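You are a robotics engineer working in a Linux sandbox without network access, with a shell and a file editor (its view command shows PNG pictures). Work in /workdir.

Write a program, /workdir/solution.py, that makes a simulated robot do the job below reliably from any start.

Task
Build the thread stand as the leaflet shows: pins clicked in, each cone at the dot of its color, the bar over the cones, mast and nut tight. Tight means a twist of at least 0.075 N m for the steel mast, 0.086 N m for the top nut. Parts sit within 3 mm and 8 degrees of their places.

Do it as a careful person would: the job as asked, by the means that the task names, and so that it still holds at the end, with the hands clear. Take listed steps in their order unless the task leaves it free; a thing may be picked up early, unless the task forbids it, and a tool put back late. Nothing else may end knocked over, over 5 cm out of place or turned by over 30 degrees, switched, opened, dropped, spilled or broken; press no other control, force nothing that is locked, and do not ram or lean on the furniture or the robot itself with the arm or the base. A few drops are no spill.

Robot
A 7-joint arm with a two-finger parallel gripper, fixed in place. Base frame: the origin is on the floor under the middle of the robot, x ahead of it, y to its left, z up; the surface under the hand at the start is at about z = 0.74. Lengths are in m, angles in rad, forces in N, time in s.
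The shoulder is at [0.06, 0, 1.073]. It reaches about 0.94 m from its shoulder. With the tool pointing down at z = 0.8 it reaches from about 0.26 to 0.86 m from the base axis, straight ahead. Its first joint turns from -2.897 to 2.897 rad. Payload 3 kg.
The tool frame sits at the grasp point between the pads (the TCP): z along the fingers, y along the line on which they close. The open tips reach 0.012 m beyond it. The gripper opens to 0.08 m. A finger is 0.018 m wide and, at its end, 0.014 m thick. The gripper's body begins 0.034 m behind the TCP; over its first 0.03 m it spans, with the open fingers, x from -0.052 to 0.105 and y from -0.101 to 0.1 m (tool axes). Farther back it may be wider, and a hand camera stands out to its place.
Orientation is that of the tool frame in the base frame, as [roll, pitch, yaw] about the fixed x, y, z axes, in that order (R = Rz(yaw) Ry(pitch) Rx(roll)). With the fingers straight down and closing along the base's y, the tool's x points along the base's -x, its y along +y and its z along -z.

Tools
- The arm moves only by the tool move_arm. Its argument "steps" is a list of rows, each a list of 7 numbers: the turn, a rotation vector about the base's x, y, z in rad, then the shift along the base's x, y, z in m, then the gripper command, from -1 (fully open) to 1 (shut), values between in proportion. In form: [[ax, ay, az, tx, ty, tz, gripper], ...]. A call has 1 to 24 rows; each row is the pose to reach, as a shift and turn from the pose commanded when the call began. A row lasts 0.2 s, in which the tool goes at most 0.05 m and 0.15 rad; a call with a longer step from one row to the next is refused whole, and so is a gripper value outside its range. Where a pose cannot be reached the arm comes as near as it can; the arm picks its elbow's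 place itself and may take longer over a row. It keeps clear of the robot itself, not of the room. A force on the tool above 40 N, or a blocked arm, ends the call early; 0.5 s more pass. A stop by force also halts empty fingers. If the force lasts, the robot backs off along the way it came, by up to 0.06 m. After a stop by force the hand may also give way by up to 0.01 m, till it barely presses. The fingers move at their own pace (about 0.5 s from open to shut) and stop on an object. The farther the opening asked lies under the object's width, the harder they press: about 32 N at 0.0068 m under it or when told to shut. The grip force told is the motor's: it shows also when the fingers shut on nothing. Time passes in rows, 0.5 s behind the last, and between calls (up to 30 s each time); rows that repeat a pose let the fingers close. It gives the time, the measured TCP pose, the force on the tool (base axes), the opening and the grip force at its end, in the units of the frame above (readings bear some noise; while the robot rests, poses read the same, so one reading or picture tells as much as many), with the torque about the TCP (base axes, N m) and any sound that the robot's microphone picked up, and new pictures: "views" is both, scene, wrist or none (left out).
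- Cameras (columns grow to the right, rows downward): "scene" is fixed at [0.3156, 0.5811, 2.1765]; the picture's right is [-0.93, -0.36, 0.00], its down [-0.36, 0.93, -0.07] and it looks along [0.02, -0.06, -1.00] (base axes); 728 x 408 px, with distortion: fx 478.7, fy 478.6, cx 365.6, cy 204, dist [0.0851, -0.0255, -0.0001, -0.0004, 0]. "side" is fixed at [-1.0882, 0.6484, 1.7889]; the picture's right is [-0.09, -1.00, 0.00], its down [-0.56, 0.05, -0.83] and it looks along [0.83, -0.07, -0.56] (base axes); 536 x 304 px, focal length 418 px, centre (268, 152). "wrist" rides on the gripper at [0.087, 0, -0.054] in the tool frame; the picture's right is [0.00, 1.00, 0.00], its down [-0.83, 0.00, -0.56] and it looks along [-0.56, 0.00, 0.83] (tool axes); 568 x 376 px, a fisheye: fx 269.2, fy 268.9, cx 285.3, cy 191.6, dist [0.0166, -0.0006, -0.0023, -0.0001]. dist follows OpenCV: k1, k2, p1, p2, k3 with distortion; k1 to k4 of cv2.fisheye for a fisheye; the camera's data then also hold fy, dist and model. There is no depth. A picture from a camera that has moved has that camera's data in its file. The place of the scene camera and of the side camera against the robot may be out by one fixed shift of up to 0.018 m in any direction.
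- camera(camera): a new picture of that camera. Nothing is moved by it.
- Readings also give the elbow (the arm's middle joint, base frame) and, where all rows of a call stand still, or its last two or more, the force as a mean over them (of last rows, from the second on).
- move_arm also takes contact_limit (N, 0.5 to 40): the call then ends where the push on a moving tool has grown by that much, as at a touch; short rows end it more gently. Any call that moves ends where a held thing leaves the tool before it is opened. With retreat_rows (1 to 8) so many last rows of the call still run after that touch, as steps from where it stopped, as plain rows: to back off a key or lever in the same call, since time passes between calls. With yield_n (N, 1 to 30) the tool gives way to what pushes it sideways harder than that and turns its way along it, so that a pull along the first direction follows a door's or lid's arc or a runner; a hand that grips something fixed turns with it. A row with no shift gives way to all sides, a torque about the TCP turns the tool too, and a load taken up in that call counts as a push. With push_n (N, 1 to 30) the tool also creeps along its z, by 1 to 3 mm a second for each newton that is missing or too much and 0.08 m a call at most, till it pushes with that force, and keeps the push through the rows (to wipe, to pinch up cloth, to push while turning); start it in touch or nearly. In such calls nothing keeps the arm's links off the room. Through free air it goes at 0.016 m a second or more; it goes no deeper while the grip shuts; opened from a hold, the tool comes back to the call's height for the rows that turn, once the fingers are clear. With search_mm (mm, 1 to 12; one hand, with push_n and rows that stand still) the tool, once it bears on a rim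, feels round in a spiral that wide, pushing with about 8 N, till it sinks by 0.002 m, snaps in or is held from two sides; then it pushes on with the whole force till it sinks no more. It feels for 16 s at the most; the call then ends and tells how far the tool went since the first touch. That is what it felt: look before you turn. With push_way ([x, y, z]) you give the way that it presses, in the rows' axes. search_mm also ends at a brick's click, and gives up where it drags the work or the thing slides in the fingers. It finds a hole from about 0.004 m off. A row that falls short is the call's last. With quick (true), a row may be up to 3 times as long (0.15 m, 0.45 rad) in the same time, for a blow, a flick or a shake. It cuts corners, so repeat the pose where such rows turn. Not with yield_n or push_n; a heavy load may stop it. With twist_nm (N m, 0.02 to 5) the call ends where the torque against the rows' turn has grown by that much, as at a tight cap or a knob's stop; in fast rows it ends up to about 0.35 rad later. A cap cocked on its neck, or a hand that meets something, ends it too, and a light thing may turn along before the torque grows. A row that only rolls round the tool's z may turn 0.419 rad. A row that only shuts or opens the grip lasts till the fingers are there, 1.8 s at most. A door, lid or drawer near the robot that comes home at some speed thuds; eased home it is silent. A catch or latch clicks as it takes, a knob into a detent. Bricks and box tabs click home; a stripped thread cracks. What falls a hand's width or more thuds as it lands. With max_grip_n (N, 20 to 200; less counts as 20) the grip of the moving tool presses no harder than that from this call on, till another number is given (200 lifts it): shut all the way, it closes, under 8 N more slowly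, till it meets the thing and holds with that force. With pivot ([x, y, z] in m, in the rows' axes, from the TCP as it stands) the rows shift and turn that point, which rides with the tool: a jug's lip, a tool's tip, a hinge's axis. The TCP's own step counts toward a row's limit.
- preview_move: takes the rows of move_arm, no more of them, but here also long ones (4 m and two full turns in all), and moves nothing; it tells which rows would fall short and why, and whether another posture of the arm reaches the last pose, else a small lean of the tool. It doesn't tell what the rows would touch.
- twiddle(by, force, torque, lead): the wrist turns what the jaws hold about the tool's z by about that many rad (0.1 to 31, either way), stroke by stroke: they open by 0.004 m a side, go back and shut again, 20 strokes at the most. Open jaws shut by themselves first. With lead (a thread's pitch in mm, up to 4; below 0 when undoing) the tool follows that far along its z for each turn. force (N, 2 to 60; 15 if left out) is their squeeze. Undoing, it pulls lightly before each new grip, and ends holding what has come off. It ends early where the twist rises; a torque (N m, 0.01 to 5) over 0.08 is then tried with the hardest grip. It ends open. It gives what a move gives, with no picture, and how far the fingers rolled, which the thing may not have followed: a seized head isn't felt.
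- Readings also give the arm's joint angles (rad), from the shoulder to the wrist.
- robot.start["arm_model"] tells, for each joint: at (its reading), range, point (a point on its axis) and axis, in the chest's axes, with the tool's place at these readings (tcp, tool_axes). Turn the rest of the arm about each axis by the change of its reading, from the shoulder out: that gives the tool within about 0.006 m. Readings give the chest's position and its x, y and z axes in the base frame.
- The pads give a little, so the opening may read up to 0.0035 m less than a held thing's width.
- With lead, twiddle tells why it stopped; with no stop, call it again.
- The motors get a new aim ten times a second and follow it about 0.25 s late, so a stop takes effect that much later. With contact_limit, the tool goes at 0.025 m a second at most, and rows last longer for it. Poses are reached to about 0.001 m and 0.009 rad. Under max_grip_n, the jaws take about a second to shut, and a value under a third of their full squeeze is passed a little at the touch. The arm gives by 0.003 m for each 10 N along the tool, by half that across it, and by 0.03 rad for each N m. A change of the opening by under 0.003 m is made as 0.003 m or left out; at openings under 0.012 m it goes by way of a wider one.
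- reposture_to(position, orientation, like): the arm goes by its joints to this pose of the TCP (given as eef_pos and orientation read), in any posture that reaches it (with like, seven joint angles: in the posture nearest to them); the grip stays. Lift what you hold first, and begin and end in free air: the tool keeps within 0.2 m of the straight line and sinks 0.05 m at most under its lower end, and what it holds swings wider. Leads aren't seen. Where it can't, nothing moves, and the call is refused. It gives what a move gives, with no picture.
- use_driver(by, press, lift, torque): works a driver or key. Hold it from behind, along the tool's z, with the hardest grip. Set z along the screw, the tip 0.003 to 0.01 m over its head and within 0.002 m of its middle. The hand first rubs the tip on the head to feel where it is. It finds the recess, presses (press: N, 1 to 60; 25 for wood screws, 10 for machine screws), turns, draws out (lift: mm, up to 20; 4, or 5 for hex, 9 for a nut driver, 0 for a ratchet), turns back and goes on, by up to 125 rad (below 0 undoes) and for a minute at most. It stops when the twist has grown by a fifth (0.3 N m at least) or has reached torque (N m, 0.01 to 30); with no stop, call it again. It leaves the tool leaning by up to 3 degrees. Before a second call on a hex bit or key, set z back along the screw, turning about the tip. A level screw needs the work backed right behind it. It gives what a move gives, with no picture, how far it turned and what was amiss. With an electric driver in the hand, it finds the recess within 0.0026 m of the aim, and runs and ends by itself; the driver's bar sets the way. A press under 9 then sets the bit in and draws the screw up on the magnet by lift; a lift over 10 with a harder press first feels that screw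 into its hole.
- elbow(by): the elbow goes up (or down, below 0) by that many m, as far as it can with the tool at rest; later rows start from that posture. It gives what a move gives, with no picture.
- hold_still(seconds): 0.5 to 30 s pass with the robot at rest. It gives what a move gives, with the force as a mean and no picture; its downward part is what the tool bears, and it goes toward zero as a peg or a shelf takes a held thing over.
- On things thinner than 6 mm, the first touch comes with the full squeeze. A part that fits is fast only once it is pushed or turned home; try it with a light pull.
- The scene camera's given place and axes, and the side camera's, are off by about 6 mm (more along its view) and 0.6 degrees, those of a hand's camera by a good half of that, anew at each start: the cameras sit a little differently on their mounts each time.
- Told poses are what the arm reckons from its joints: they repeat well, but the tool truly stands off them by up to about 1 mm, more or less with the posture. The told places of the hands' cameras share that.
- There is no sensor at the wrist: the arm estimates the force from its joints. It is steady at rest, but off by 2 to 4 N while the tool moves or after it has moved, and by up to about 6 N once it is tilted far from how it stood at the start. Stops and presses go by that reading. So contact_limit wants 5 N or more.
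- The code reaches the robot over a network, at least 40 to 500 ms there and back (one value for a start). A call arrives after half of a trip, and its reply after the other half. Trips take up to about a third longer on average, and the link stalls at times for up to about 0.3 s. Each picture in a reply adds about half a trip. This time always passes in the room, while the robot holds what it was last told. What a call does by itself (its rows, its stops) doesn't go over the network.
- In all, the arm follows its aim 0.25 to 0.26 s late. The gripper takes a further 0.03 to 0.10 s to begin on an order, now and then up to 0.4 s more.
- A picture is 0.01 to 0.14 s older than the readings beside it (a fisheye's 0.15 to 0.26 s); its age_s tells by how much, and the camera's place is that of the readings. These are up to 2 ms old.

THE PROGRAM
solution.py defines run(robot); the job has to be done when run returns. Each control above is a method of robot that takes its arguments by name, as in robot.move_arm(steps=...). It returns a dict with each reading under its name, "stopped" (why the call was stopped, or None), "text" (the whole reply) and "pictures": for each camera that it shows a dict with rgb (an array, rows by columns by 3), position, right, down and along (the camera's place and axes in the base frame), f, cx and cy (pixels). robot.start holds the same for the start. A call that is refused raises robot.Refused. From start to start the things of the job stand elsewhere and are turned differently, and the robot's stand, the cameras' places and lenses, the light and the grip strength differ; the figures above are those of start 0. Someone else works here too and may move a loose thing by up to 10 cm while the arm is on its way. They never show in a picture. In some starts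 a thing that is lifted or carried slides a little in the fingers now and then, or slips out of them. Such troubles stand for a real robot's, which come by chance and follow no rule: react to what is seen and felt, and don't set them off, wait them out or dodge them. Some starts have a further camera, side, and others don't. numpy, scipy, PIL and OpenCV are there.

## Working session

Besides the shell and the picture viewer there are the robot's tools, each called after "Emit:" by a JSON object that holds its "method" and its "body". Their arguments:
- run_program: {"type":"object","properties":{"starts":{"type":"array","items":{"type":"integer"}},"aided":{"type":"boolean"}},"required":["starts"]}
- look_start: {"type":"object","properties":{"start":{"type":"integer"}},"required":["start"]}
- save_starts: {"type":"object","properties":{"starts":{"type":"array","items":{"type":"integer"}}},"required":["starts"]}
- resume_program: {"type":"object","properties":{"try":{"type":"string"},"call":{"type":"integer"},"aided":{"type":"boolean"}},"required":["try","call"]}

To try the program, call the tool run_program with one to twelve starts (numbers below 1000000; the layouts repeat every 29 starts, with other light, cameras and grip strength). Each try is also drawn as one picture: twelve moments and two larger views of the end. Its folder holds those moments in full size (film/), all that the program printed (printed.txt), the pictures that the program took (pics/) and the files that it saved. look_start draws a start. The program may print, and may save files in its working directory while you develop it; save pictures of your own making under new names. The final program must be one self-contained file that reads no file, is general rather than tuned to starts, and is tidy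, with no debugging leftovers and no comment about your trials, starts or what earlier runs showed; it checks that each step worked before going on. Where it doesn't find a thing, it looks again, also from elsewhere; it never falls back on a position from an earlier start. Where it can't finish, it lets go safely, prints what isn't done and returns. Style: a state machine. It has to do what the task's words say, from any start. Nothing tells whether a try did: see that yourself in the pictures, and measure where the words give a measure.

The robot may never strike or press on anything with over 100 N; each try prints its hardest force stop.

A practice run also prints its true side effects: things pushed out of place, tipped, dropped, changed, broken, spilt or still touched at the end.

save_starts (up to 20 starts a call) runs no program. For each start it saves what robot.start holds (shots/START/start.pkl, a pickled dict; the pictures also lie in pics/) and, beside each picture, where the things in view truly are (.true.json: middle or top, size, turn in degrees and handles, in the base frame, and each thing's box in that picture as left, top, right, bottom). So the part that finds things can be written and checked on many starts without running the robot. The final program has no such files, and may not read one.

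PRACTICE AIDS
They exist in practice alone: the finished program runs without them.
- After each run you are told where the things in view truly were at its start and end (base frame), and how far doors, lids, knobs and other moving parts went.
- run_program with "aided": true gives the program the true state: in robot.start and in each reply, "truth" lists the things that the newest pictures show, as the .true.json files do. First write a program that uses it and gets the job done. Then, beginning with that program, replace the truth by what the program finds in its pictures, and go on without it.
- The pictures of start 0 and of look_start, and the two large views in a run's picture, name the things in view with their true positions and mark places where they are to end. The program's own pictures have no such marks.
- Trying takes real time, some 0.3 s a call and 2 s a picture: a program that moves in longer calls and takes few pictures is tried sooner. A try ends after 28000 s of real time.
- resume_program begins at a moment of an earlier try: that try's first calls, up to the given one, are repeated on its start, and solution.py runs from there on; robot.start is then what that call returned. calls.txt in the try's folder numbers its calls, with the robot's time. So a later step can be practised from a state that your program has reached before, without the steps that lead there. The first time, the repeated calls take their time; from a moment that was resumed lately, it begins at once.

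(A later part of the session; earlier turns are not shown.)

```bash
cd /workdir; wc -l src/*; cat src/a_head.py src/b_view.py
```

```text
  101 src/a_head.py
   90 src/b_view.py
  142 src/c_find.py
  231 src/d_measure.py
  301 src/e_plan.py
  128 src/f_arm.py
  189 src/g_scene.py
  619 src/h_build.py
   82 src/z_debug.py
 1883 total
"""Builds the thread stand: mast, pins, felt pads, cone holders, cones, guide bar, top nut.

The hand camera maps the table and is calibrated on the holes and dots of the base plate. A state
machine then takes the parts one by one: it looks again, plans a grip that is free of collisions,
carries the part over, fits it by feel, and checks the result before it goes on.
"""
import itertools
from dataclasses import dataclass, replace
from enum import Enum, auto

import cv2
import numpy as np
from scipy.optimize import least_squares
from scipy.spatial.transform import Rotation

# ---------------------------------------------------------------- the kit (m)

TABLE = 0.740
PLATE = TABLE + 0.014                       # top of the base plate
RACK = TABLE + 0.034                        # top of the rack that holds the pins and the mast
SIZE = {"base": (0.330, 0.104), "rack": (0.226, 0.056), "bar": (0.280, 0.018)}
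STATIONS = (-0.125, -0.055, 0.055, 0.125)   # pin holes and bar eyelets, along the row
DOT_OFFSET = -0.040                         # the colour dots lie beside the holes
RACK_PINS = (-0.089, -0.047, -0.005, 0.037)
RACK_MAST = 0.089
LEAFLET_SIZE = (0.42, 0.30)
LEAFLET_LEAN = np.radians(30)

HEIGHT = {"pad": 0.008, "holder": 0.032, "cone": 0.113, "nut": 0.015, "bar": 0.010,
          "pin": 0.085, "mast": 0.225, "base": 0.014, "rack": 0.034}
RADIUS = {"pad": 0.027, "holder": 0.016, "cone": 0.0255, "nut": 0.0135,
          "pin": 0.0045, "mast": 0.006}


@dataclass(frozen=True)
class Handling:
    """How a kind of part is held and where it goes. Heights are those of its underside."""
    hold_at: float      # the grasp point, above the underside
    opening: float      # of the jaws, to pass round it
    width: float        # between the jaws when it is held
    squeeze: float      # the opening asked for, to hold it
    entry: float        # where it first meets its pin, hole or thread
    release: float      # where it is let go
    seat: float         # where it ends


HANDLING = {
    "mast": Handling(0.1955, 0.036, 0.012, 0.0, PLATE + 0.014, PLATE, PLATE),
    "pin": Handling(0.0765, 0.026, 0.009, 0.0, PLATE, PLATE - 0.010, PLATE - 0.010),
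    "pad": Handling(0.0135, 0.070, 0.048, 0.048, PLATE + 0.075, PLATE + 0.032, PLATE),
    "holder": Handling(0.024, 0.046, 0.027, 0.0, PLATE + 0.075, PLATE + 0.021, PLATE + 0.008),
    "cone": Handling(0.092, 0.056, 0.039, 0.0, PLATE + 0.075, PLATE + 0.008, PLATE + 0.008),
    "bar": Handling(0.0147, 0.036, 0.018, 0.0, PLATE + 0.225, PLATE + 0.205, PLATE + 0.205),
    "nut": Handling(0.017, 0.045, 0.027, 0.0, PLATE + 0.225, PLATE + 0.215, PLATE + 0.215),
}
ORDER = ("mast", "pin", "pad", "holder", "cone", "bar", "nut")      # the steps of the leaflet
PLACES = {kind: (0.0,) if kind in ("mast", "bar", "nut") else STATIONS for kind in ORDER}
THREAD_PITCH = {"mast": 1.25, "nut": 1.0}   # mm
THREAD_LENGTH = 0.005                       # from the first touch until it is tight
TIGHT = 0.15                                # N m, well over what the task asks for

UP = np.array([0.0, 0.0, 1.0])
CAMERA_AT = np.array([0.087, 0.0, -0.054])  # the hand camera in the tool's frame, and its right, down, along
CAMERA_AXES = np.array([[0.0, 1.0, 0.0], [-0.83, 0.0, -0.56], [-0.56, 0.0, 0.83]])


class Setback(Exception):
    """A step did not go as planned."""


def unit(vector):
    return vector / np.linalg.norm(vector)


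def heading(angle):
    return np.array([np.cos(angle), np.sin(angle)])


def turn2(angle):
    return np.array([[np.cos(angle), -np.sin(angle)], [np.sin(angle), np.cos(angle)]])


def wrap(angle):
    return (angle + np.pi) % (2 * np.pi) - np.pi


def lift(xy, z):
    """Points of the plane, raised to the height z."""
    xy = np.asarray(xy, float)
    return np.concatenate([xy, np.broadcast_to(z, xy.shape[:-1])[..., None]], -1)


def circle(count):
    angles = np.arange(count) * 2 * np.pi / count
    return np.stack([np.cos(angles), np.sin(angles)], -1)


def pointing(yaw, tilt=0.0):
    """Tool axes: fingers down, the camera looking along yaw, the fingers leant that way by tilt."""
    return Rotation.from_euler("ZY", [yaw, -tilt]).as_matrix() @ np.diag([-1.0, 1.0, -1.0])


# ---------------------------------------------------------------- pictures

def log_colours(picture):
    """Three logarithms for each pixel: brightness, red over blue (warmth), red over green (redness)."""
    red, green, blue = np.moveaxis(np.log(picture["rgb"].astype(np.float32) + 8), -1, 0)
    return np.dstack([(red + green + blue) / 3, red - blue, red - green])


def table_colour(picture, known=None):
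    """The colour of the blue table top in this picture: the bluest large area, or the one nearest to known."""
    upper = slice(0, int(picture["cy"] + 0.25 * picture["f"]))
    peak = picture["rgb"][upper].max(-1)
    colours = log_colours(picture)[upper][(peak > 25) & (peak < 253)]
    if known is None:
        low, high = np.percentile(colours[:, 1], [5, 20])
        return np.median(colours[(colours[:, 1] >= low) & (colours[:, 1] <= high)], 0)
    alike = colours[np.abs(colours[:, 1:] - known[1:]).max(1) < 0.06]
    return np.median(alike, 0) if len(alike) > 2000 else known


class View:
    """A picture of the hand camera, its colours taken relative to the table top in the same picture."""

    def __init__(self, picture, mount, table, gap=0.0):
        self.picture = picture
        self.gap = gap              # the free width between the fingers
        self.colours = log_colours(picture) - table_colour(picture, table)
        self.remount(mount)

    def remount(self, mount):
        """Applies the calibration: shift and turn in the camera's own axes."""
        p = self.picture
        told = np.array([p["right"], p["down"], p["along"]], float)
        self.position = np.asarray(p["position"], float) + mount[:3] @ told
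        self.axes = Rotation.from_rotvec(mount[3:]).as_matrix() @ told

    def project(self, points):
        """Pixels of the points, and whether each shows clear of the fingers and the lens's rim."""
        p = self.picture
        x, y, z = np.moveaxis((points - self.position) @ self.axes.T, -1, 0)
        off_axis = np.maximum(np.hypot(x, y), 1e-9)
        angle = np.arctan2(off_axis, z)
        k, square = p["dist"], angle * angle
        scale = angle * (1 + square * (k[0] + square * (k[1] + square * (k[2] + square * k[3])))) / off_axis
        u, v = p["cx"] + p["f"] * x * scale, p["cy"] + p.get("fy", p["f"]) * y * scale
        rows, columns = self.colours.shape[:2]
        clear = (y < 0.23 * z) | ((y < 0.5 * z) & (np.abs(x) < 4 * self.gap * z))
        shows = (angle < 1.0) & clear & (u > 1) & (u < columns - 2) & (v > 1) & (v < rows - 2)
        return np.stack([u, v], -1), shows

    def sample(self, points):
        """Colours at the points; NaN where they don't show."""
        pixels, shows = self.project(points)
        grid = pixels.reshape(-1, pixels.shape[-2], 2).astype(np.float32)
        colours = cv2.remap(self.colours, grid, None, cv2.INTER_LINEAR).reshape(*shows.shape, 3)
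        colours[~shows] = np.nan
        return colours


def middle(stack):
    """Median over the first axis that skips NaN; NaN where there is nothing else."""
    ordered = np.sort(stack, 0)
    count = np.isfinite(stack).sum(0)[None]
    low = np.take_along_axis(ordered, np.maximum(count - 1, 0) // 2, 0)
    high = np.take_along_axis(ordered, np.minimum(count // 2, len(stack) - 1), 0)
    return (low[0] + high[0]) / 2


class Plan:
    """A level plane as the views show it together. What lies in the plane is sharp, the rest fades."""

    def __init__(self, views, z, cell=0.002):
        cameras = np.array([view.position[:2] for view in views])
        self.corner, self.cell = cameras.min(0) - 0.35, cell
        columns, rows = (np.arange(0, side, cell) for side in np.ptp(cameras, axis=0) + 0.7)
        points = lift(np.dstack(np.meshgrid(columns, rows)) + self.corner, z)
        stack = []
        for view in views:
            colours = view.sample(points)
            steep = np.linalg.norm(points[..., :2] - view.position[:2], axis=-1) < 1.05 * (view.position[2] - z)
            colours[~steep] = np.nan
            stack.append(colours)
        colours = middle(np.array(stack))
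        self.seen = np.isfinite(colours[..., 0])
        self.colours = np.nan_to_num(colours)

    def place(self, column, row):
        return self.corner + self.cell * np.array([column, row], float)
```

```bash
cd /workdir; cat src/e_plan.py src/f_arm.py
```

```text
# ---------------------------------------------------------------- keeping clear

def slab(thing, length, width, z):
    along, across = np.meshgrid(*[np.linspace(-side / 2, side / 2, int(side / 0.009) + 2) for side in (length, width)])
    return lift(thing.at(along, across).reshape(-1, 2), z)


def balls(thing):
    """The thing as balls (x, y, z, radius), for the planner to keep clear of."""
    def column(low, high, radius, step):
        heights = np.arange(low, high + 1e-6, step)
        return np.c_[np.tile(thing.xy, (len(heights), 1)), heights, np.broadcast_to(radius, len(heights))]

    def rim(radius, z):
        return np.c_[lift(thing.xy + (radius - 0.002) * circle(16), z - 0.002), np.full(16, 0.002)]

    kind = thing.kind
    if kind == "leaflet":
        length, height = LEAFLET_SIZE
        along, up = np.meshgrid(np.linspace(-length / 2, length / 2, 22), np.linspace(0, height, 16))
        back, z = up * np.sin(LEAFLET_LEAN), TABLE + up * np.cos(LEAFLET_LEAN)
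        face = lift(thing.at(along, back + 0.004), z).reshape(-1, 3)
        prop = lift(thing.at(along, 2 * back.max() - back), z)[::2, ::3].reshape(-1, 3)
        return np.c_[np.r_[face, prop], np.full(len(face) + len(prop), 0.013)]
    if kind in SIZE:
        points = slab(thing, *SIZE[kind], thing.top - 0.001)
        return np.c_[points, np.full(len(points), 0.001)]
    if kind in ("pin", "mast"):
        return column(thing.top - 0.004 * int(HEIGHT[kind] / 0.004), thing.top - 0.004, RADIUS[kind], 0.004)
    if kind == "cone":
        body = column(thing.foot + 0.015, thing.foot + 0.085, np.linspace(0.026, 0.0205, 8), 0.01)
        return np.r_[body, rim(0.0185, thing.top - 0.010), rim(0.011, thing.top)]
    middle_ball = column(thing.top - 0.002, thing.top - 0.002, 0.002, 1.0)
    if kind == "holder":
        return np.r_[middle_ball, rim(0.011, thing.top), rim(0.0145, thing.foot + 0.014)]
    return np.r_[middle_ball, rim(RADIUS[kind], thing.top), rim(RADIUS[kind] / 2, thing.top)]


def cloud(things):
    return np.concatenate([np.zeros((0, 4))] + [balls(thing) for thing in things])


def room(xy, obstacles):
    """How far the nearest obstacle is from a place, seen from above."""
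    return (np.linalg.norm(obstacles[:, :2] - xy, axis=1) - obstacles[:, 3]).min()


def cylinder_gap(points, start, end, radius):
    axis = unit(end - start)
    offset = points - (start + end) / 2
    along = offset @ axis
    out = np.stack([np.sqrt(np.maximum((offset ** 2).sum(1) - along ** 2, 0)) - radius,
                    np.abs(along) - np.linalg.norm(end - start) / 2])
    return np.linalg.norm(np.maximum(out, 0), axis=0) + np.minimum(out.max(0), 0)


def box_gap(points, boxes):
    out = np.abs(points[:, None] - boxes.mean(2)) - np.ptp(boxes, axis=2) / 2
    return (np.linalg.norm(np.maximum(out, 0), axis=-1) + np.minimum(out.max(-1), 0)).min(1)


def hand_boxes(opening):
    """Palm, the box behind it, the camera with its stalk, and the fingers: ranges in tool axes."""
    boxes = [[(-0.023, 0.023), (-0.104, 0.104), (-0.070, -0.034)],
             [(-0.031, 0.031), (-0.104, 0.104), (-0.125, -0.070)],
             [(-0.052, -0.023), (-0.021, 0.021), (-0.085, -0.034)],
             [(0.066, 0.106), (-0.021, 0.021), (-0.080, -0.034)],
             [(0.023, 0.080), (-0.012, 0.012), (-0.100, -0.055)]]
    for side in (-1, 1):
        for thickness, span in ((0.014, (-0.006, 0.012)), (0.020, (-0.013, -0.006)), (0.027, (-0.034, -0.013))):
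            boxes.append([(-0.010, 0.010), sorted(side * (opening / 2 + np.array([0, thickness]))), span])
    return np.array(boxes)


def fingertip(tilt):
    """The lowest point of the shut fingers, in the tool's frame."""
    return np.array([0.009 * np.sign(tilt), 0.0, 0.012])


@dataclass(frozen=True)
class Pose:
    position: np.ndarray
    yaw: float
    tilt: float = 0.0

    @property
    def axes(self):
        return pointing(self.yaw, self.tilt)

    def at_height(self, z):
        return replace(self, position=lift(self.position[:2], z))


@dataclass
class Load:
    """A part in the hand: its underside's middle and its axes, both in the tool's frame."""
    kind: str
    foot: np.ndarray
    axes: np.ndarray

    def gap(self, points):
        own = (points - self.foot) @ self.axes
        if self.kind == "bar":
            half = np.array(SIZE["bar"]) / 2
            return box_gap(own, np.array([[(-half[0], half[0]), (-half[1], half[1]), (0, HEIGHT["bar"])]]))
        return cylinder_gap(own, np.zeros(3), UP * HEIGHT[self.kind], RADIUS[self.kind])


@dataclass
class Posture:
    wrist: np.ndarray
    forearm: np.ndarray     # its axis
    outward: np.ndarray     # from the wrist to the hand's axis
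    stretch: float          # from the shoulder to the wrist
    roll: float             # of the last joint


def in_sight(camera, point, obstacles, margin=0.008):
    """Whether nothing stands between the camera and the point."""
    higher = obstacles[obstacles[:, 2] > point[2] + 0.005]
    return bool(np.all(cylinder_gap(higher[:, :3], point, camera, margin) > higher[:, 3]))


def would_see(pose, point, obstacles, load=None):
    """Whether the hand camera would have the point in plain view from the pose."""
    own = (point - pose.position) @ pose.axes
    x, y, z = CAMERA_AXES @ (own - CAMERA_AT)
    camera = pose.position + pose.axes @ CAMERA_AT
    return (abs(x) < 0.75 * z and -0.62 * z < y < 0.15 * z
            and np.linalg.norm((point - camera)[:2]) < camera[2] - point[2]
            and not (load and load.gap(np.linspace(CAMERA_AT, own, 40)).min() < 0.006)
            and in_sight(camera, point, obstacles))


class Planner:
    """Knows the arm's shape, and finds poses and ways that keep it clear of the things."""

    UPPER_ARM, FOREARM, FOREARM_BEND = 0.3266, 0.3928, 0.212
    WRIST_OFFSET, HAND_LENGTH, FULL_STRETCH = 0.088, 0.207, 0.709
    CARRY_ABOVE = TABLE + HEIGHT["cone"] + 0.015
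    TILTS = np.radians([-45, -40, -35, -30, -25, -20, -16, -12, -8, -4, 0, 4, 8, 12, 16, 20, 26])
    YAWS = np.radians(np.arange(0, 360, 10))

    def __init__(self, start):
        model = start["arm_model"]
        self.shoulder = np.array(start["chest position"]) + np.array(model["point"][1]) @ np.array(start["chest axes"])
        self.roll_range = model["range"][6]

    def polar(self, xy):
        x, y = xy[:2] - self.shoulder[:2]
        return np.hypot(x, y), np.arctan2(y, x)

    def cartesian(self, radius, azimuth, z):
        return lift(self.shoulder[:2] + radius * heading(azimuth), z)

    def roll(self, angle):
        """The angle as the last joint would read it."""
        centre = np.mean(self.roll_range)
        return centre + wrap(angle - centre)

    def posture(self, pose):
        """How the arm stands at the pose with its elbow up, or None if that is out of reach."""
        x, y, z = pose.axes.T
        forearm = unit(lift(heading(self.polar(pose.position)[1]), -0.3))
        for _ in range(5):
            outward = unit(forearm - z * (forearm @ z))
            wrist = pose.position - self.HAND_LENGTH * z - self.WRIST_OFFSET * outward
            stretch = np.linalg.norm(wrist - self.shoulder)
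            line = (wrist - self.shoulder) / stretch
            cosine = (stretch ** 2 + self.FOREARM ** 2 - self.UPPER_ARM ** 2) / (2 * stretch * self.FOREARM)
            bend = np.arccos(np.clip(cosine, -1, 1)) + self.FOREARM_BEND
            forearm = line * np.cos(bend) - unit(UP - line * line[2]) * np.sin(bend)
        if not 0.24 < stretch < self.FULL_STRETCH or forearm @ z > np.cos(0.35):
            return None
        return Posture(wrist, forearm, outward, stretch, self.roll(np.arctan2(outward @ y, -outward @ x)))

    def suits(self, pose, spare_roll=0.0):
        """Whether the pose is in reach, with the last joint well inside its range."""
        posture = self.posture(pose)
        return bool(posture) and self.roll_range[0] + 0.3 < posture.roll < self.roll_range[1] - 0.4 - spare_roll

    def clearance(self, pose, obstacles, opening, load=None):
        """The least gap between the robot (with its load) and the obstacles; -1 if out of reach."""
        posture = self.posture(pose)
        if posture is None:
            return -1.0
        wrist, forearm, outward = posture.wrist, posture.forearm, posture.outward
        axes, boxes = pose.axes, hand_boxes(opening)
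        tool, left = axes[:, 2], unit(np.cross(forearm, axes[:, 2]))
        lowest = pose.position[2] + boxes[:5].mean(2) @ axes[2] - np.ptp(boxes[:5], axis=2) / 2 @ np.abs(axes[2])
        gaps = [0.05, lowest.min() - TABLE]
        column = np.c_[np.tile(self.shoulder[:2], (8, 1)), np.linspace(TABLE, 1.2, 8), np.full(8, 0.14)]
        near = np.r_[obstacles[np.linalg.norm(obstacles[:, :3] - pose.position, axis=1) < 0.27], column]
        own = (near[:, :3] - pose.position) @ axes
        gaps.append((box_gap(own, boxes) - near[:, 3]).min())
        if load:
            gaps.append((load.gap(own) - near[:, 3]).min())
        tall = obstacles[obstacles[:, 2] > min(wrist[2], pose.position[2] + 0.12) - 0.11]
        if len(tall):
            lobe = axes @ np.array([-0.04, -0.04, 0.0])
            links = [(pose.position - 0.10 * tool, pose.position - 0.29 * tool, 0.045),
                     (pose.position - 0.10 * tool + lobe, pose.position - 0.14 * tool + lobe, 0.032),
                     (wrist, wrist + self.WRIST_OFFSET * outward, 0.054),
                     (wrist - 0.065 * left, wrist + 0.14 * left, 0.062),
                     (wrist + 0.085 * left, wrist - 0.2 * forearm + 0.04 * left, 0.055),
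                     (wrist - 0.08 * forearm, wrist - 0.40 * forearm, 0.070)]
            gaps += [(cylinder_gap(tall[:, :3], *link) - tall[:, 3]).min() for link in links]
        return min(gaps)

    def sweep(self, start, goal):
        """Closely spaced poses from start to goal, on an arc round the robot."""
        def numbers(pose):
            radius, azimuth = self.polar(pose.position)
            return np.array([radius, azimuth, pose.position[2], self.roll(azimuth - pose.yaw), pose.tilt])

        a, b = numbers(start), numbers(goal)
        change = np.abs(b - a)
        length = np.linalg.norm(change[:3] * [1, max(a[0], b[0]), 1])
        turn = np.hypot(abs((b - a)[1] - (b - a)[3]), change[4])
        count = max(1, int(np.ceil(max(length / 0.015, turn / 0.06))))
        return [Pose(self.cartesian(*row[:3]), row[1] - row[3], row[4]) for row in np.linspace(a, b, count + 1)[1:]]

    def within_reach(self, pose):
        """The pose, drawn in toward the robot (or out from it) as far as is needed to reach it."""
        radius, azimuth = self.polar(pose.position)
        for shift in np.arange(0, 0.3, 0.01) * np.sign(0.5 - radius):
            moved = replace(pose, position=self.cartesian(radius + shift, azimuth, pose.position[2]))
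            if self.posture(moved):
                return moved
        return None

    def ceiling(self, pose, z):
        """The pose, raised straight toward z as far as the arm reaches."""
        heights = [*np.arange(pose.position[2], z, 0.01), z]
        return pose.at_height(max([pose.position[2]] + [h for h in heights if self.posture(pose.at_height(h))]))

    def route(self, start, goal, obstacles, opening, load=None):
        """Legs from start to goal: straight up, across at the lowest safe height, straight down."""
        def climb(pose, z, inside):
            radius, azimuth = self.polar(pose.position)
            return [self.ceiling(pose, z),
                    self.within_reach(replace(pose, position=self.cartesian(min(radius, inside), azimuth, z)))]

        hang = HANDLING[load.kind].hold_at if load else 0.015
        lowest = max(start.position[2], goal.position[2], self.CARRY_ABOVE + hang)
        options = sorted(itertools.product(np.arange(0, 0.3, 0.03), (1.0, 0.62, 0.52, 0.42)),
                         key=lambda option: option[0] + 0.15 * (1 - option[1]))
        for rise, inside in options:
            corners = [*climb(start, lowest + rise, inside), *climb(goal, lowest + rise, inside)[::-1]]
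            if any(corner is None for corner in corners):
                continue
            ends = [self.clearance(corner, obstacles, opening, load) for corner in (corners[0], corners[3])]
            legs = [self.sweep(a, b) for a, b in zip([start] + corners, corners + [goal])]
            needed = (min(0.018, ends[0] - 0.002), 0.018, min(0.018, ends[1] - 0.002))
            if all(self.clearance(pose, obstacles, opening, load) > max(least, 0.003)
                   for leg, least in zip(legs[1:4], needed) for pose in leg[::-2]):
                return legs
        raise Setback("no free way for the arm")

    def viewpoint(self, point, grip, z, slant, aside, obstacles, opening, load=None):
        """A free pose at height z or above, turned like the grip, whose camera faces the point; or None."""
        camera = grip.axes @ CAMERA_AT
        back = (z + camera[2] - point[2]) * np.tan(slant + grip.tilt)
        xy = point[:2] - back * heading(grip.yaw) - camera[:2] + aside * grip.axes[:2, 1]
        for height in np.arange(z, z + 0.2, 0.02):
            pose = self.within_reach(replace(grip, position=lift(xy, height)))
            if pose and self.clearance(pose, obstacles, opening, load) > 0.012:
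                return pose
        return None

    def merit(self, pose, obstacles, opening, headroom, spare_roll=0.0):
        """From 0 to 1: how freely the hand stands at the pose and can rise from it."""
        if not self.suits(pose, spare_roll) or not self.posture(pose.at_height(pose.position[2] + headroom)):
            return 0.0
        gap, posture = self.clearance(pose, obstacles, opening), self.posture(pose)
        comfort = 1 - 0.03 * abs(posture.roll + 0.4) - 0.3 * ramp(posture.stretch, 0.68, 0.71)
        return comfort * np.tanh(gap / 0.012) if gap > 0.002 else 0.0

    def grips(self, point, yaws, obstacles, opening, headroom, spare_roll=0.0):
        """For each tilt, the best way to stand at the point: (merit, pose)."""
        best = []
        for tilt in self.TILTS:
            tips = TABLE + 0.0013 + 0.012 * np.cos(tilt) + 0.009 * abs(np.sin(tilt))
            poses = [Pose(lift(point[:2], max(point[2], tips)), yaw, tilt) for yaw in yaws]
            best.append(max(((self.merit(pose, obstacles, opening, headroom, spare_roll), pose) for pose in poses),
                            key=lambda option: option[0]))
        return best

    def stroke(self, point, shifts, obstacles):
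        """The poses between which the shut fingertips best go from the point by one of the shifts, or None."""
        options = []
        for tilt, yaw in itertools.product(np.radians([12, 0, -12, -24, -32, -40, -47]), self.YAWS):
            start = Pose(point - pointing(yaw, tilt) @ fingertip(tilt), yaw, tilt)
            options.append((self.merit(start, obstacles, 0.0, 0.03) / (1 + abs(tilt)), start))
        options = sorted((option for option in options if option[0] > 0), key=lambda option: -option[0])
        for (_, start), shift in itertools.product(options[:12], shifts):
            way = [replace(start, position=start.position + share * shift) for share in np.linspace(0, 1, 7)]
            if all(self.merit(pose, obstacles, 0.0, 0.03) > 0 for pose in way):
                return start, way[-1]
        return None

# ---------------------------------------------------------------- moving the arm

class Arm:
    """Moves the tool to absolute poses, by keeping track of the pose last commanded."""

    FELL_SHORT = "the arm fell short"

    def __init__(self, robot):
        self.robot = robot
        self.opening = 0.08
        self.sounds = ""
        self.read(robot.start)
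        self.aim_at_reading()

    def read(self, reply):
        self.reply = reply
        self.position = np.array(reply["eef_pos"], float)
        self.axes = Rotation.from_euler("xyz", reply["orientation"]).as_matrix()
        self.width = reply["gripper_width"]
        self.joints = np.array(reply["joint angles"], float)
        self.sounds += str(reply.get("heard") or "")
        return reply

    def aim_at_reading(self):
        self.aim, self.aim_axes = self.position, self.axes

    def astray(self):
        turn = Rotation.from_matrix(self.aim_axes @ self.axes.T).magnitude()
        return "out of reach" in self.reply["text"] or np.linalg.norm(self.aim - self.position) > 0.012 or turn > 0.08

    @property
    def pose(self):
        x, y, _ = self.axes.T
        yaw = np.arctan2(-y[0], y[1])
        return Pose(self.position, yaw, np.arctan2(-x[2], -x[:2] @ heading(yaw)))

    def run(self, frames, step=0.04, views="none", **options):
        """Goes through the frames (position, axes) in rows of at most step. Returns why it stopped early, or None."""
        path = [(self.aim, self.aim_axes)]
        for position, axes in frames:
            start, start_axes = path[-1]
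            turn = Rotation.from_matrix(axes @ start_axes.T).as_rotvec()
            count = max(1, int(np.ceil(max(np.linalg.norm(position - start) / step, np.linalg.norm(turn) / 0.14))))
            path += [(start + share * (position - start), Rotation.from_rotvec(share * turn).as_matrix() @ start_axes)
                     for share in np.arange(1, count + 1) / count]
        for first in range(1, len(path), 21):
            part = path[first:first + 21]
            rows = [[*Rotation.from_matrix(axes @ self.aim_axes.T).as_rotvec(), *(position - self.aim),
                     1 - self.opening / 0.04] for position, axes in part]
            shown = views if first + 21 >= len(path) else "none"
            reply = self.read(self.robot.move_arm(steps=np.array(rows).tolist(), views=shown, **options))
            self.aim, self.aim_axes = part[-1]
            stopped = reply["stopped"] or ("push_n" not in options and self.astray() and self.FELL_SHORT)
            if stopped or "push_n" in options:
                self.aim_at_reading()
            if stopped:
                return stopped
        return None

    def line(self, position=None, axes=None, rest=0, **options):
        """Goes straight to a position and turns to the axes, then rests for so many rows."""
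        frame = (self.aim if position is None else position, self.aim_axes if axes is None else axes)
        return self.run([frame] * (1 + rest), **options)

    def shift(self, dz, **options):
        """Goes up or down by dz."""
        return self.line(self.aim + dz * UP, **options)

    def follow(self, legs, **options):
        """Follows a route's legs, with a short halt at each corner."""
        frames = []
        for leg in legs:
            last = frames[-1] if frames else (self.aim, self.aim_axes)
            if len(leg) > 1 or np.linalg.norm(leg[0].position - last[0]) > 0.002:
                poses = [leg[0], *leg[1:-1:2], leg[-1], leg[-1]]
                frames += [(pose.position, pose.axes) for pose in poses]
        goal = legs[-1][-1]
        return self.run(frames + [(goal.position, goal.axes)] * 2, **options)

    def set_jaws(self, opening, rest=2, **options):
        """Felt gives way in jerks, each of which ends the call, so the order is repeated till it is carried out."""
        self.opening = opening
        for _ in range(4):
            if not self.line(rest=rest, **options):
                break

    def steer(self, point, target, axes, heights, **options):
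        """Lowers a point of the tool (in its frame) over the target, through the heights.

        The joints stick a little, so each step takes up what the readings show is still amiss.
        """
        for index, z in enumerate(heights):
            gain = 1.0 if index == 0 else 0.8
            turn = Rotation.from_matrix(axes @ self.axes.T).as_rotvec() * (gain if index < 2 else 0.0)
            turned = Rotation.from_rotvec(turn).as_matrix()
            error = lift(target, z) - (self.position + turned @ self.axes @ point)
            stopped = self.line(self.aim + error * [gain, gain, 1.0], turned @ self.aim_axes, step=0.015, rest=1, **options)
            if stopped:
                return stopped
        return None

    def turn_about(self, xy, angle, **options):
        """Swings the tool round the upright line through xy."""
        centre = lift(xy, 0.0)
        turns = Rotation.from_rotvec(np.outer(np.linspace(0, angle, int(abs(angle) / 0.12) + 2)[1:], UP)).as_matrix()
        return self.run([(centre + turn @ (self.aim - centre), turn @ self.aim_axes) for turn in turns], **options)

    def twiddle(self, by, pitch):
        """Screws what the jaws hold. Returns how far the fingers rolled, and whether it came tight."""
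        reply = self.read(self.robot.twiddle(by=by, force=15, torque=TIGHT, lead=pitch * np.sign(by)))
        self.aim_at_reading()
        self.opening = self.width
        return abs(reply["fingers rolled"]), "torque asked for" in (reply["stopped"] or "")

    def raise_elbow(self):
        self.read(self.robot.elbow(by=0.3))

    def straighten(self, azimuth):
        """Brings the arm back into the upright plane at the azimuth; the tool stays where it is."""
        like = self.joints.copy()
        like[[0, 2, 4]] = azimuth, 0.0, 0.0
        try:
            self.read(self.robot.reposture_to(position=self.reply["eef_pos"], orientation=self.reply["orientation"],
                                              like=like.tolist()))
        except self.robot.Refused:
            self.raise_elbow()
        self.aim_at_reading()
```

```bash
cd /workdir; sed -n 1,330p src/h_build.py
```

```text
# ---------------------------------------------------------------- the job

class State(Enum):
    EXPLORE = auto()
    SURVEY = auto()
    CHOOSE = auto()
    DRAG = auto()
    INSPECT = auto()
    PICK = auto()
    CARRY = auto()
    FIT = auto()
    TIGHTEN = auto()
    VERIFY = auto()
    ALIGN = auto()
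    SET_DOWN = auto()
    RECOVER = auto()
    FINISH = auto()
    END = auto()


@dataclass
class Job:
    """One part on its way: to a station on the base, or (station None) to a handier spot on the table."""
    thing: Thing
    station: float
    pick: Pose
    place: Pose


def best_of(options):
    """Of some pairs (merit, choice), the one with the highest merit; (0, None) if there are none."""
    return max(options, key=lambda option: option[0], default=(0.0, None))


class Builder:
    SURVEY_HEIGHT, LOOK_HEIGHT = 1.12, 1.05
    WIDEST_AZIMUTH = 2.05
    MOST_SETBACKS = 7           # in a row, with no part fitted in between

    def __init__(self, robot):
        self.arm = Arm(robot)
        self.planner = Planner(robot.start)
        self.scene = Scene()
        self.scene.table = table_colour(robot.start["pictures"]["wrist"])
        self.span = None            # the azimuths between which the table lies
        self.job = self.load = None
        self.first_hold = None      # the rows that a pad covered in the picture when it was taken
        self.bar_skew = self.bar_aim = 0.0
        self.setbacks = 0

    def run(self, state=State.EXPLORE):
        while state is not State.END:
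            CHECKPOINT(self, state)
            try:
                state = getattr(self, state.name.lower())()
            except (Setback, self.arm.robot.Refused) as setback:
                print(f"{state.name.lower()}: {setback}")
                self.setbacks += 1
                state = State.END if state is State.FINISH else State.RECOVER
        left = [f"{len(self.scene.open_places(kind))} x {kind}" for kind in ORDER if self.scene.open_places(kind)]
        print("Not done: " + ", ".join(left) if left else "The stand is built.")

    # ---- going

    def holding(self):
        if self.load.kind == "pad":
            return self.arm.reply["grasp_force"] > 0.8
        return self.arm.width > HANDLING[self.load.kind].width - 0.005

    def check_hold(self):
        if self.load and not self.holding():
            self.arm.line(rest=4)
            if not self.holding():
                kind, self.load = self.load.kind, None
                raise Setback(f"the {kind} slipped out of the fingers")

    def travel(self, goal, **options):
        for _ in range(3):
            legs = self.planner.route(self.arm.pose, goal, self.scene.obstacles(), self.arm.opening, self.load)
            stopped = self.arm.follow(legs, **options)
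            self.check_hold()
            if not stopped:
                return
            if stopped == Arm.FELL_SHORT:
                self.unwind()
            elif "left the tool" not in stopped:
                break
        raise Setback(f"stopped on the way ({stopped})")

    def rise(self):
        """Goes straight up as far as the arm reaches, then to where it is above everything."""
        pose = self.arm.pose
        z = max(pose.position[2], self.SURVEY_HEIGHT + (HANDLING[self.load.kind].hold_at if self.load else 0.0))
        self.arm.line(self.planner.ceiling(pose, z).position, step=0.02, contact_limit=30)
        high = self.planner.within_reach(pose.at_height(z))
        if high:
            self.arm.line(high.position, step=0.02)
        return self.arm.position[2] > z - 0.03

    def unwind(self):
        """Gives the joints room again."""
        DBG('   ** unwind', self.arm.joints)
        if self.rise():
            self.arm.straighten(self.planner.polar(self.arm.position)[1])
        DBG('   ** unwound', self.arm.joints)

    # ---- looking

    def view(self):
        return View(self.arm.reply["pictures"]["wrist"], self.scene.mount, self.scene.table,
                    0.0 if self.load else self.arm.width)

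    def look_from(self, pose):
        if pose is None:
            raise Setback("no free place to look from")
        self.travel(pose, views="wrist")
        return self.view()

    def viewpoint(self, point, grip, z, slant, aside=0.0):
        return self.planner.viewpoint(point, grip, z, slant, aside, self.scene.obstacles(), self.arm.opening, self.load)

    def viewpoints(self, centre, points, grip, z, obstacles):
        """Poses near the grip that look at the centre, those first that have the most of the points in view."""
        options = []
        for turn, slant, aside in itertools.product((0, 0.7, -0.7, 1.5, -1.5), (0.3, 0.55), (0, 0.07, -0.07)):
            pose = self.viewpoint(centre, replace(grip, yaw=grip.yaw + turn), z, slant, aside)
            if pose and self.planner.suits(pose):
                seen = sum(would_see(pose, point, obstacles, self.load) for point in points)
                options.append((seen - 0.8 * abs(turn) - 3 * abs(aside) - slant, pose))
        return [pose for _, pose in sorted(options, key=lambda option: -option[0])]

    def lookout(self, azimuth, outer=False):
        azimuth = np.clip(azimuth, -self.WIDEST_AZIMUTH, self.WIDEST_AZIMUTH)
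        return Pose(self.planner.cartesian(0.73 if outer else 0.46, azimuth, self.SURVEY_HEIGHT),
                    azimuth, 0.0 if outer else -0.15)

    def pan(self, start, end, step, outer):
        """Views from an arc of lookouts, which are other ones after each setback."""
        count = int(abs(end - start) / step) + 2 + self.setbacks % 3
        return [self.look_from(self.lookout(azimuth, outer)) for azimuth in np.linspace(start, end, count)]

    # ---- states: getting to know the table

    def explore(self):
        """Follows the table to both its ends, finds the base and calibrates the camera on it."""
        def has_table(view, azimuth):
            line = np.array([self.planner.cartesian(radius, azimuth, TABLE) for radius in np.arange(0.4, 0.85, 0.01)])
            return (np.abs(view.sample(line)[:, 1:]).max(1) < 0.12).sum() >= 8

        scene, step = self.scene, 0.33 - 0.04 * (self.setbacks % 3)
        self.arm.line(lift(self.arm.position[:2], self.SURVEY_HEIGHT))
        first = self.planner.polar(self.arm.position)[1]
        inner = {first: self.look_from(self.lookout(first))}
        for way in (step, -step):
            azimuth = first
            while azimuth * np.sign(way) < self.WIDEST_AZIMUTH - 0.15 and has_table(inner[azimuth], azimuth + way):
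                azimuth += way
                inner[azimuth] = self.look_from(self.lookout(azimuth))
        scene.table = np.median([table_colour(view.picture) for view in inner.values()], 0)
        self.span = min(inner), max(inner)
        views = [View(view.picture, scene.mount, scene.table) for view in inner.values()]
        views += self.pan(*self.span, 0.25, outer=True)

        base = scene.find_base(views)
        if not base:
            raise Setback("the base is not to be seen")
        centre, azimuth = lift(base.xy, PLATE), self.planner.polar(base.xy)[1]
        for turn, tilt, slant in ((-1.4, 0, 0.3), (0, 0, 0.3), (1.5, 0, 0.3), (1.5, -0.35, 0.6), (3.0, 0, 0.3)):
            views.append(self.look_from(self.viewpoint(centre, Pose(centre, azimuth + turn, tilt), 1.04, slant)))
        scene.calibrate(views, base)
        DBG('mount', scene.mount[:3] * 1e3, np.degrees(scene.mount[3:]), 'views', len(views), 'az', np.degrees(self.span))
        scene.map(views)
        SURVEYED(self)
        return State.CHOOSE

    def survey(self):
        """Looks over the whole table again."""
        self.arm.opening = 0.08
        low, high = self.span
        self.scene.map(self.pan(high, low, 0.33, outer=False) + self.pan(low, high, 0.25, outer=True))
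        SURVEYED(self)
        return State.CHOOSE

    # ---- states: deciding

    def pick_grips(self, thing, xy):
        """The ways to hold the thing where it stands, or would stand, at xy."""
        handling = HANDLING[thing.kind]
        yaws = thing.yaw + np.array([0, np.pi]) if thing.kind == "bar" else Planner.YAWS
        return self.planner.grips(lift(xy, thing.foot + handling.hold_at), yaws,
                                  self.scene.obstacles(but=thing), handling.opening, 0.04)

    def place_grips(self, kind, station):
        handling, base = HANDLING[kind], self.scene.base
        yaws = base.yaw + (np.array([0, np.pi]) if kind == "bar" else Planner.YAWS)
        return self.planner.grips(lift(base.at(station), handling.release + handling.hold_at), yaws,
                                  self.scene.obstacles(but_station=station), handling.opening,
                                  handling.entry - handling.release + 0.022, 1.5 if kind in THREAD_PITCH else 0.0)

    @staticmethod
    def match(thing, station, picks, places):
        """The best job that takes the thing and leaves it with the hand at one and the same tilt."""
        lean_cost = 2.0 if thing.kind in THREAD_PITCH else 0.3
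        return best_of((a * b / (1 + lean_cost * abs(pick.tilt)), Job(thing, station, pick, place))
                       for (a, pick), (b, place) in zip(picks, places))

    def choose(self):
        """Settles which part goes where next, and how the hand stands at both ends."""
        scene, kind = self.scene, self.scene.step
        if kind is None:
            return State.FINISH
        stations = scene.open_places(kind)
        things = list(dict.fromkeys(thing for x in stations for thing in scene.candidates(kind, x)))
        if not things:
            raise Setback(f"no {kind} is to be seen")
        for thing in things:
            if kind == "pad" and thing.foot > TABLE and self.plan_drag(thing):
                return State.DRAG
        things = [thing for thing in things if kind != "pad" or thing.foot == TABLE]
        picks = {thing: self.pick_grips(thing, thing.xy) for thing in things}
        places = {x: self.place_grips(kind, x) for x in stations}
        jobs = {(thing, x): self.match(thing, x, picks[thing], places[x])
                for x in stations for thing in scene.candidates(kind, x) if thing in picks}
        pairings = itertools.permutations(things + [None] * (len(stations) - len(things)), len(stations))
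        chosen = max(([jobs[pair] for pair in zip(pairing, stations) if pair in jobs] for pairing in pairings),
                     key=lambda chosen: sum(np.log(1 + 1000 * merit) for merit, _ in chosen))
        merit, self.job = next((option for option in chosen if option[0] > 0.25), best_of(chosen))
        if merit <= 0.25 and kind in SIGHT_HEIGHT:
            for thing in things:
                if self.plan_relay(thing, picks[thing], merit):
                    return State.INSPECT
                if kind == "pad" and self.plan_drag(thing):
                    return State.DRAG
        if merit == 0:
            raise Setback(f"the hand has no room to take a {kind} to its place")
        CHOSEN(self, merit)
        return State.INSPECT

    def handy_spots(self, thing):
        return [xy for xy in self.scene.free_spots(thing)
                if 0.42 < self.planner.polar(xy)[0] < 0.76 and np.linalg.norm(xy - thing.xy) > 0.03]

    def plan_relay(self, thing, picks, to_beat):
        """Plans to set the thing down at a spot where it can be taken anew, with the hand upright."""
        upright = int(np.abs(Planner.TILTS).argmin())
        if best_of(picks)[0] < to_beat + 0.15 or picks[upright][0] > 0.6:
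            return False
        for xy in self.handy_spots(thing)[:60:4]:
            places = self.pick_grips(thing, xy)
            merit, job = self.match(thing, None, picks, places)
            if merit > to_beat + 0.1 and places[upright][0] > 0.6:
                self.job = job
                CHOSEN(self, merit)
                return True
        return False

    def plan_drag(self, pad):
        """Plans to slide a pad with the fingertips to a spot where it can be taken."""
        beneath = [thing for thing in self.scene.things(but=pad) if pad.foot > TABLE and thing.kind != "leaflet"
                   and thing.top < pad.top + 0.004]
        obstacles = self.scene.obstacles(but=pad)
        walls = obstacles[obstacles[:, 2] > max([thing.top for thing in beneath], default=0.0)]
        needed = min(RADIUS["pad"] + 0.003, room(pad.xy, walls) - 0.001)
        spots = [xy for xy in self.handy_spots(pad)
                 if all(room(place, walls) > needed for place in np.linspace(pad.xy, xy, 12))]
        shifts = [lift(xy - pad.xy, TABLE - pad.foot) * [1, 1, 0] for xy in spots[:30:3]]
        for inset in (0.0, 0.012):
            touch = pad.xy - inset * heading(self.planner.polar(pad.xy)[1])
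            stroke = self.planner.stroke(lift(touch, pad.top), shifts, obstacles)
            if stroke:
                self.job = Job(pad, None, *stroke)
                CHOSEN(self, -1)
                return True
        return False

    # ---- states: fetching a part

    def drag(self):
        """Puts the fingertips on a pad and slides it along."""
        arm, pad, start, end = self.arm, self.job.thing, self.job.pick, self.job.place
        arm.opening = 0.0
        view = self.look_from(self.viewpoint(lift(pad.xy, pad.top), start, pad.top + 0.10, 0.4))
        if (view.sample(lift(pad.xy + 0.013 * circle(8), pad.top))[:, 2] < 0.4).sum() > 2:
            raise Setback("the pad is no longer where it was")
        self.scene.loose.remove(pad)
        arm.raise_elbow()
        self.travel(start.at_height(start.position[2] + 0.025))
        arm.line(start.position - 0.014 * UP, step=0.003, contact_limit=5)
        DBG('  touch', (arm.position - start.position) * 1e3, arm.reply['stopped'])
        arm.line(lift(end.position[:2], arm.aim[2]), step=0.006, push_n=6, push_way=[0, 0, -1], views="wrist")
        DBG('  dragged', (arm.position - end.position) * 1e3, arm.reply['stopped'], arm.reply['ft_force'], PIC())
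        arm.shift(0.03, step=0.01)
        return State.SURVEY

    def inspect(self):
        """Looks whether the part and what stands round it are still there, and measures its place."""
        thing, grip = self.job.thing, self.job.pick
        self.arm.opening = HANDLING[thing.kind].opening
        is_rod = thing.kind in ROD_IN_RACK
        point = lift(thing.xy, np.mean(ROD_IN_RACK[thing.kind][1:]) if is_rod else thing.top)
        views = [self.look_from(self.viewpoint(point, grip, self.LOOK_HEIGHT, 0.35 if is_rod else 0.3, aside))
                 for aside in ((0.09, -0.09) if is_rod else (0.0,))]
        self.scene.check(views[-1])
        self.arm.raise_elbow()
        before = thing.xy
        if is_rod:
            xy, evidence = find_rod(views, thing.xy, *ROD_IN_RACK[thing.kind])
            DBG('  rod', round(evidence, 2))
            xy = xy if evidence > 0.35 else None
        elif thing.kind == "bar":
            bar = fit_rigid(thing, bar_marks(views[0], thing, 0.008))
            xy = bar and bar.xy
            if bar:
                self.job.pick = replace(grip, yaw=grip.yaw + wrap(bar.yaw - thing.yaw))
                thing.yaw = bar.yaw
        else:
            slant = 0.55 - 0.12 * (self.setbacks % 3)
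            xy = measure_round(self.look_from(self.viewpoint(point, grip, thing.top + 0.06, slant)), thing)
        if xy is None:
            raise Setback(f"the {thing.kind} is no longer where it was")
        thing.xy = xy
        self.job.pick = replace(self.job.pick, position=lift(xy, grip.position[2]))
        DBG('  seen', (xy - before) * 1e3)
        return State.PICK

    def still_there(self, view, thing):
        """A last glance from just above the part."""
        if thing.kind == "bar":
            return bool(bar_marks(view, thing, 0.003))
```

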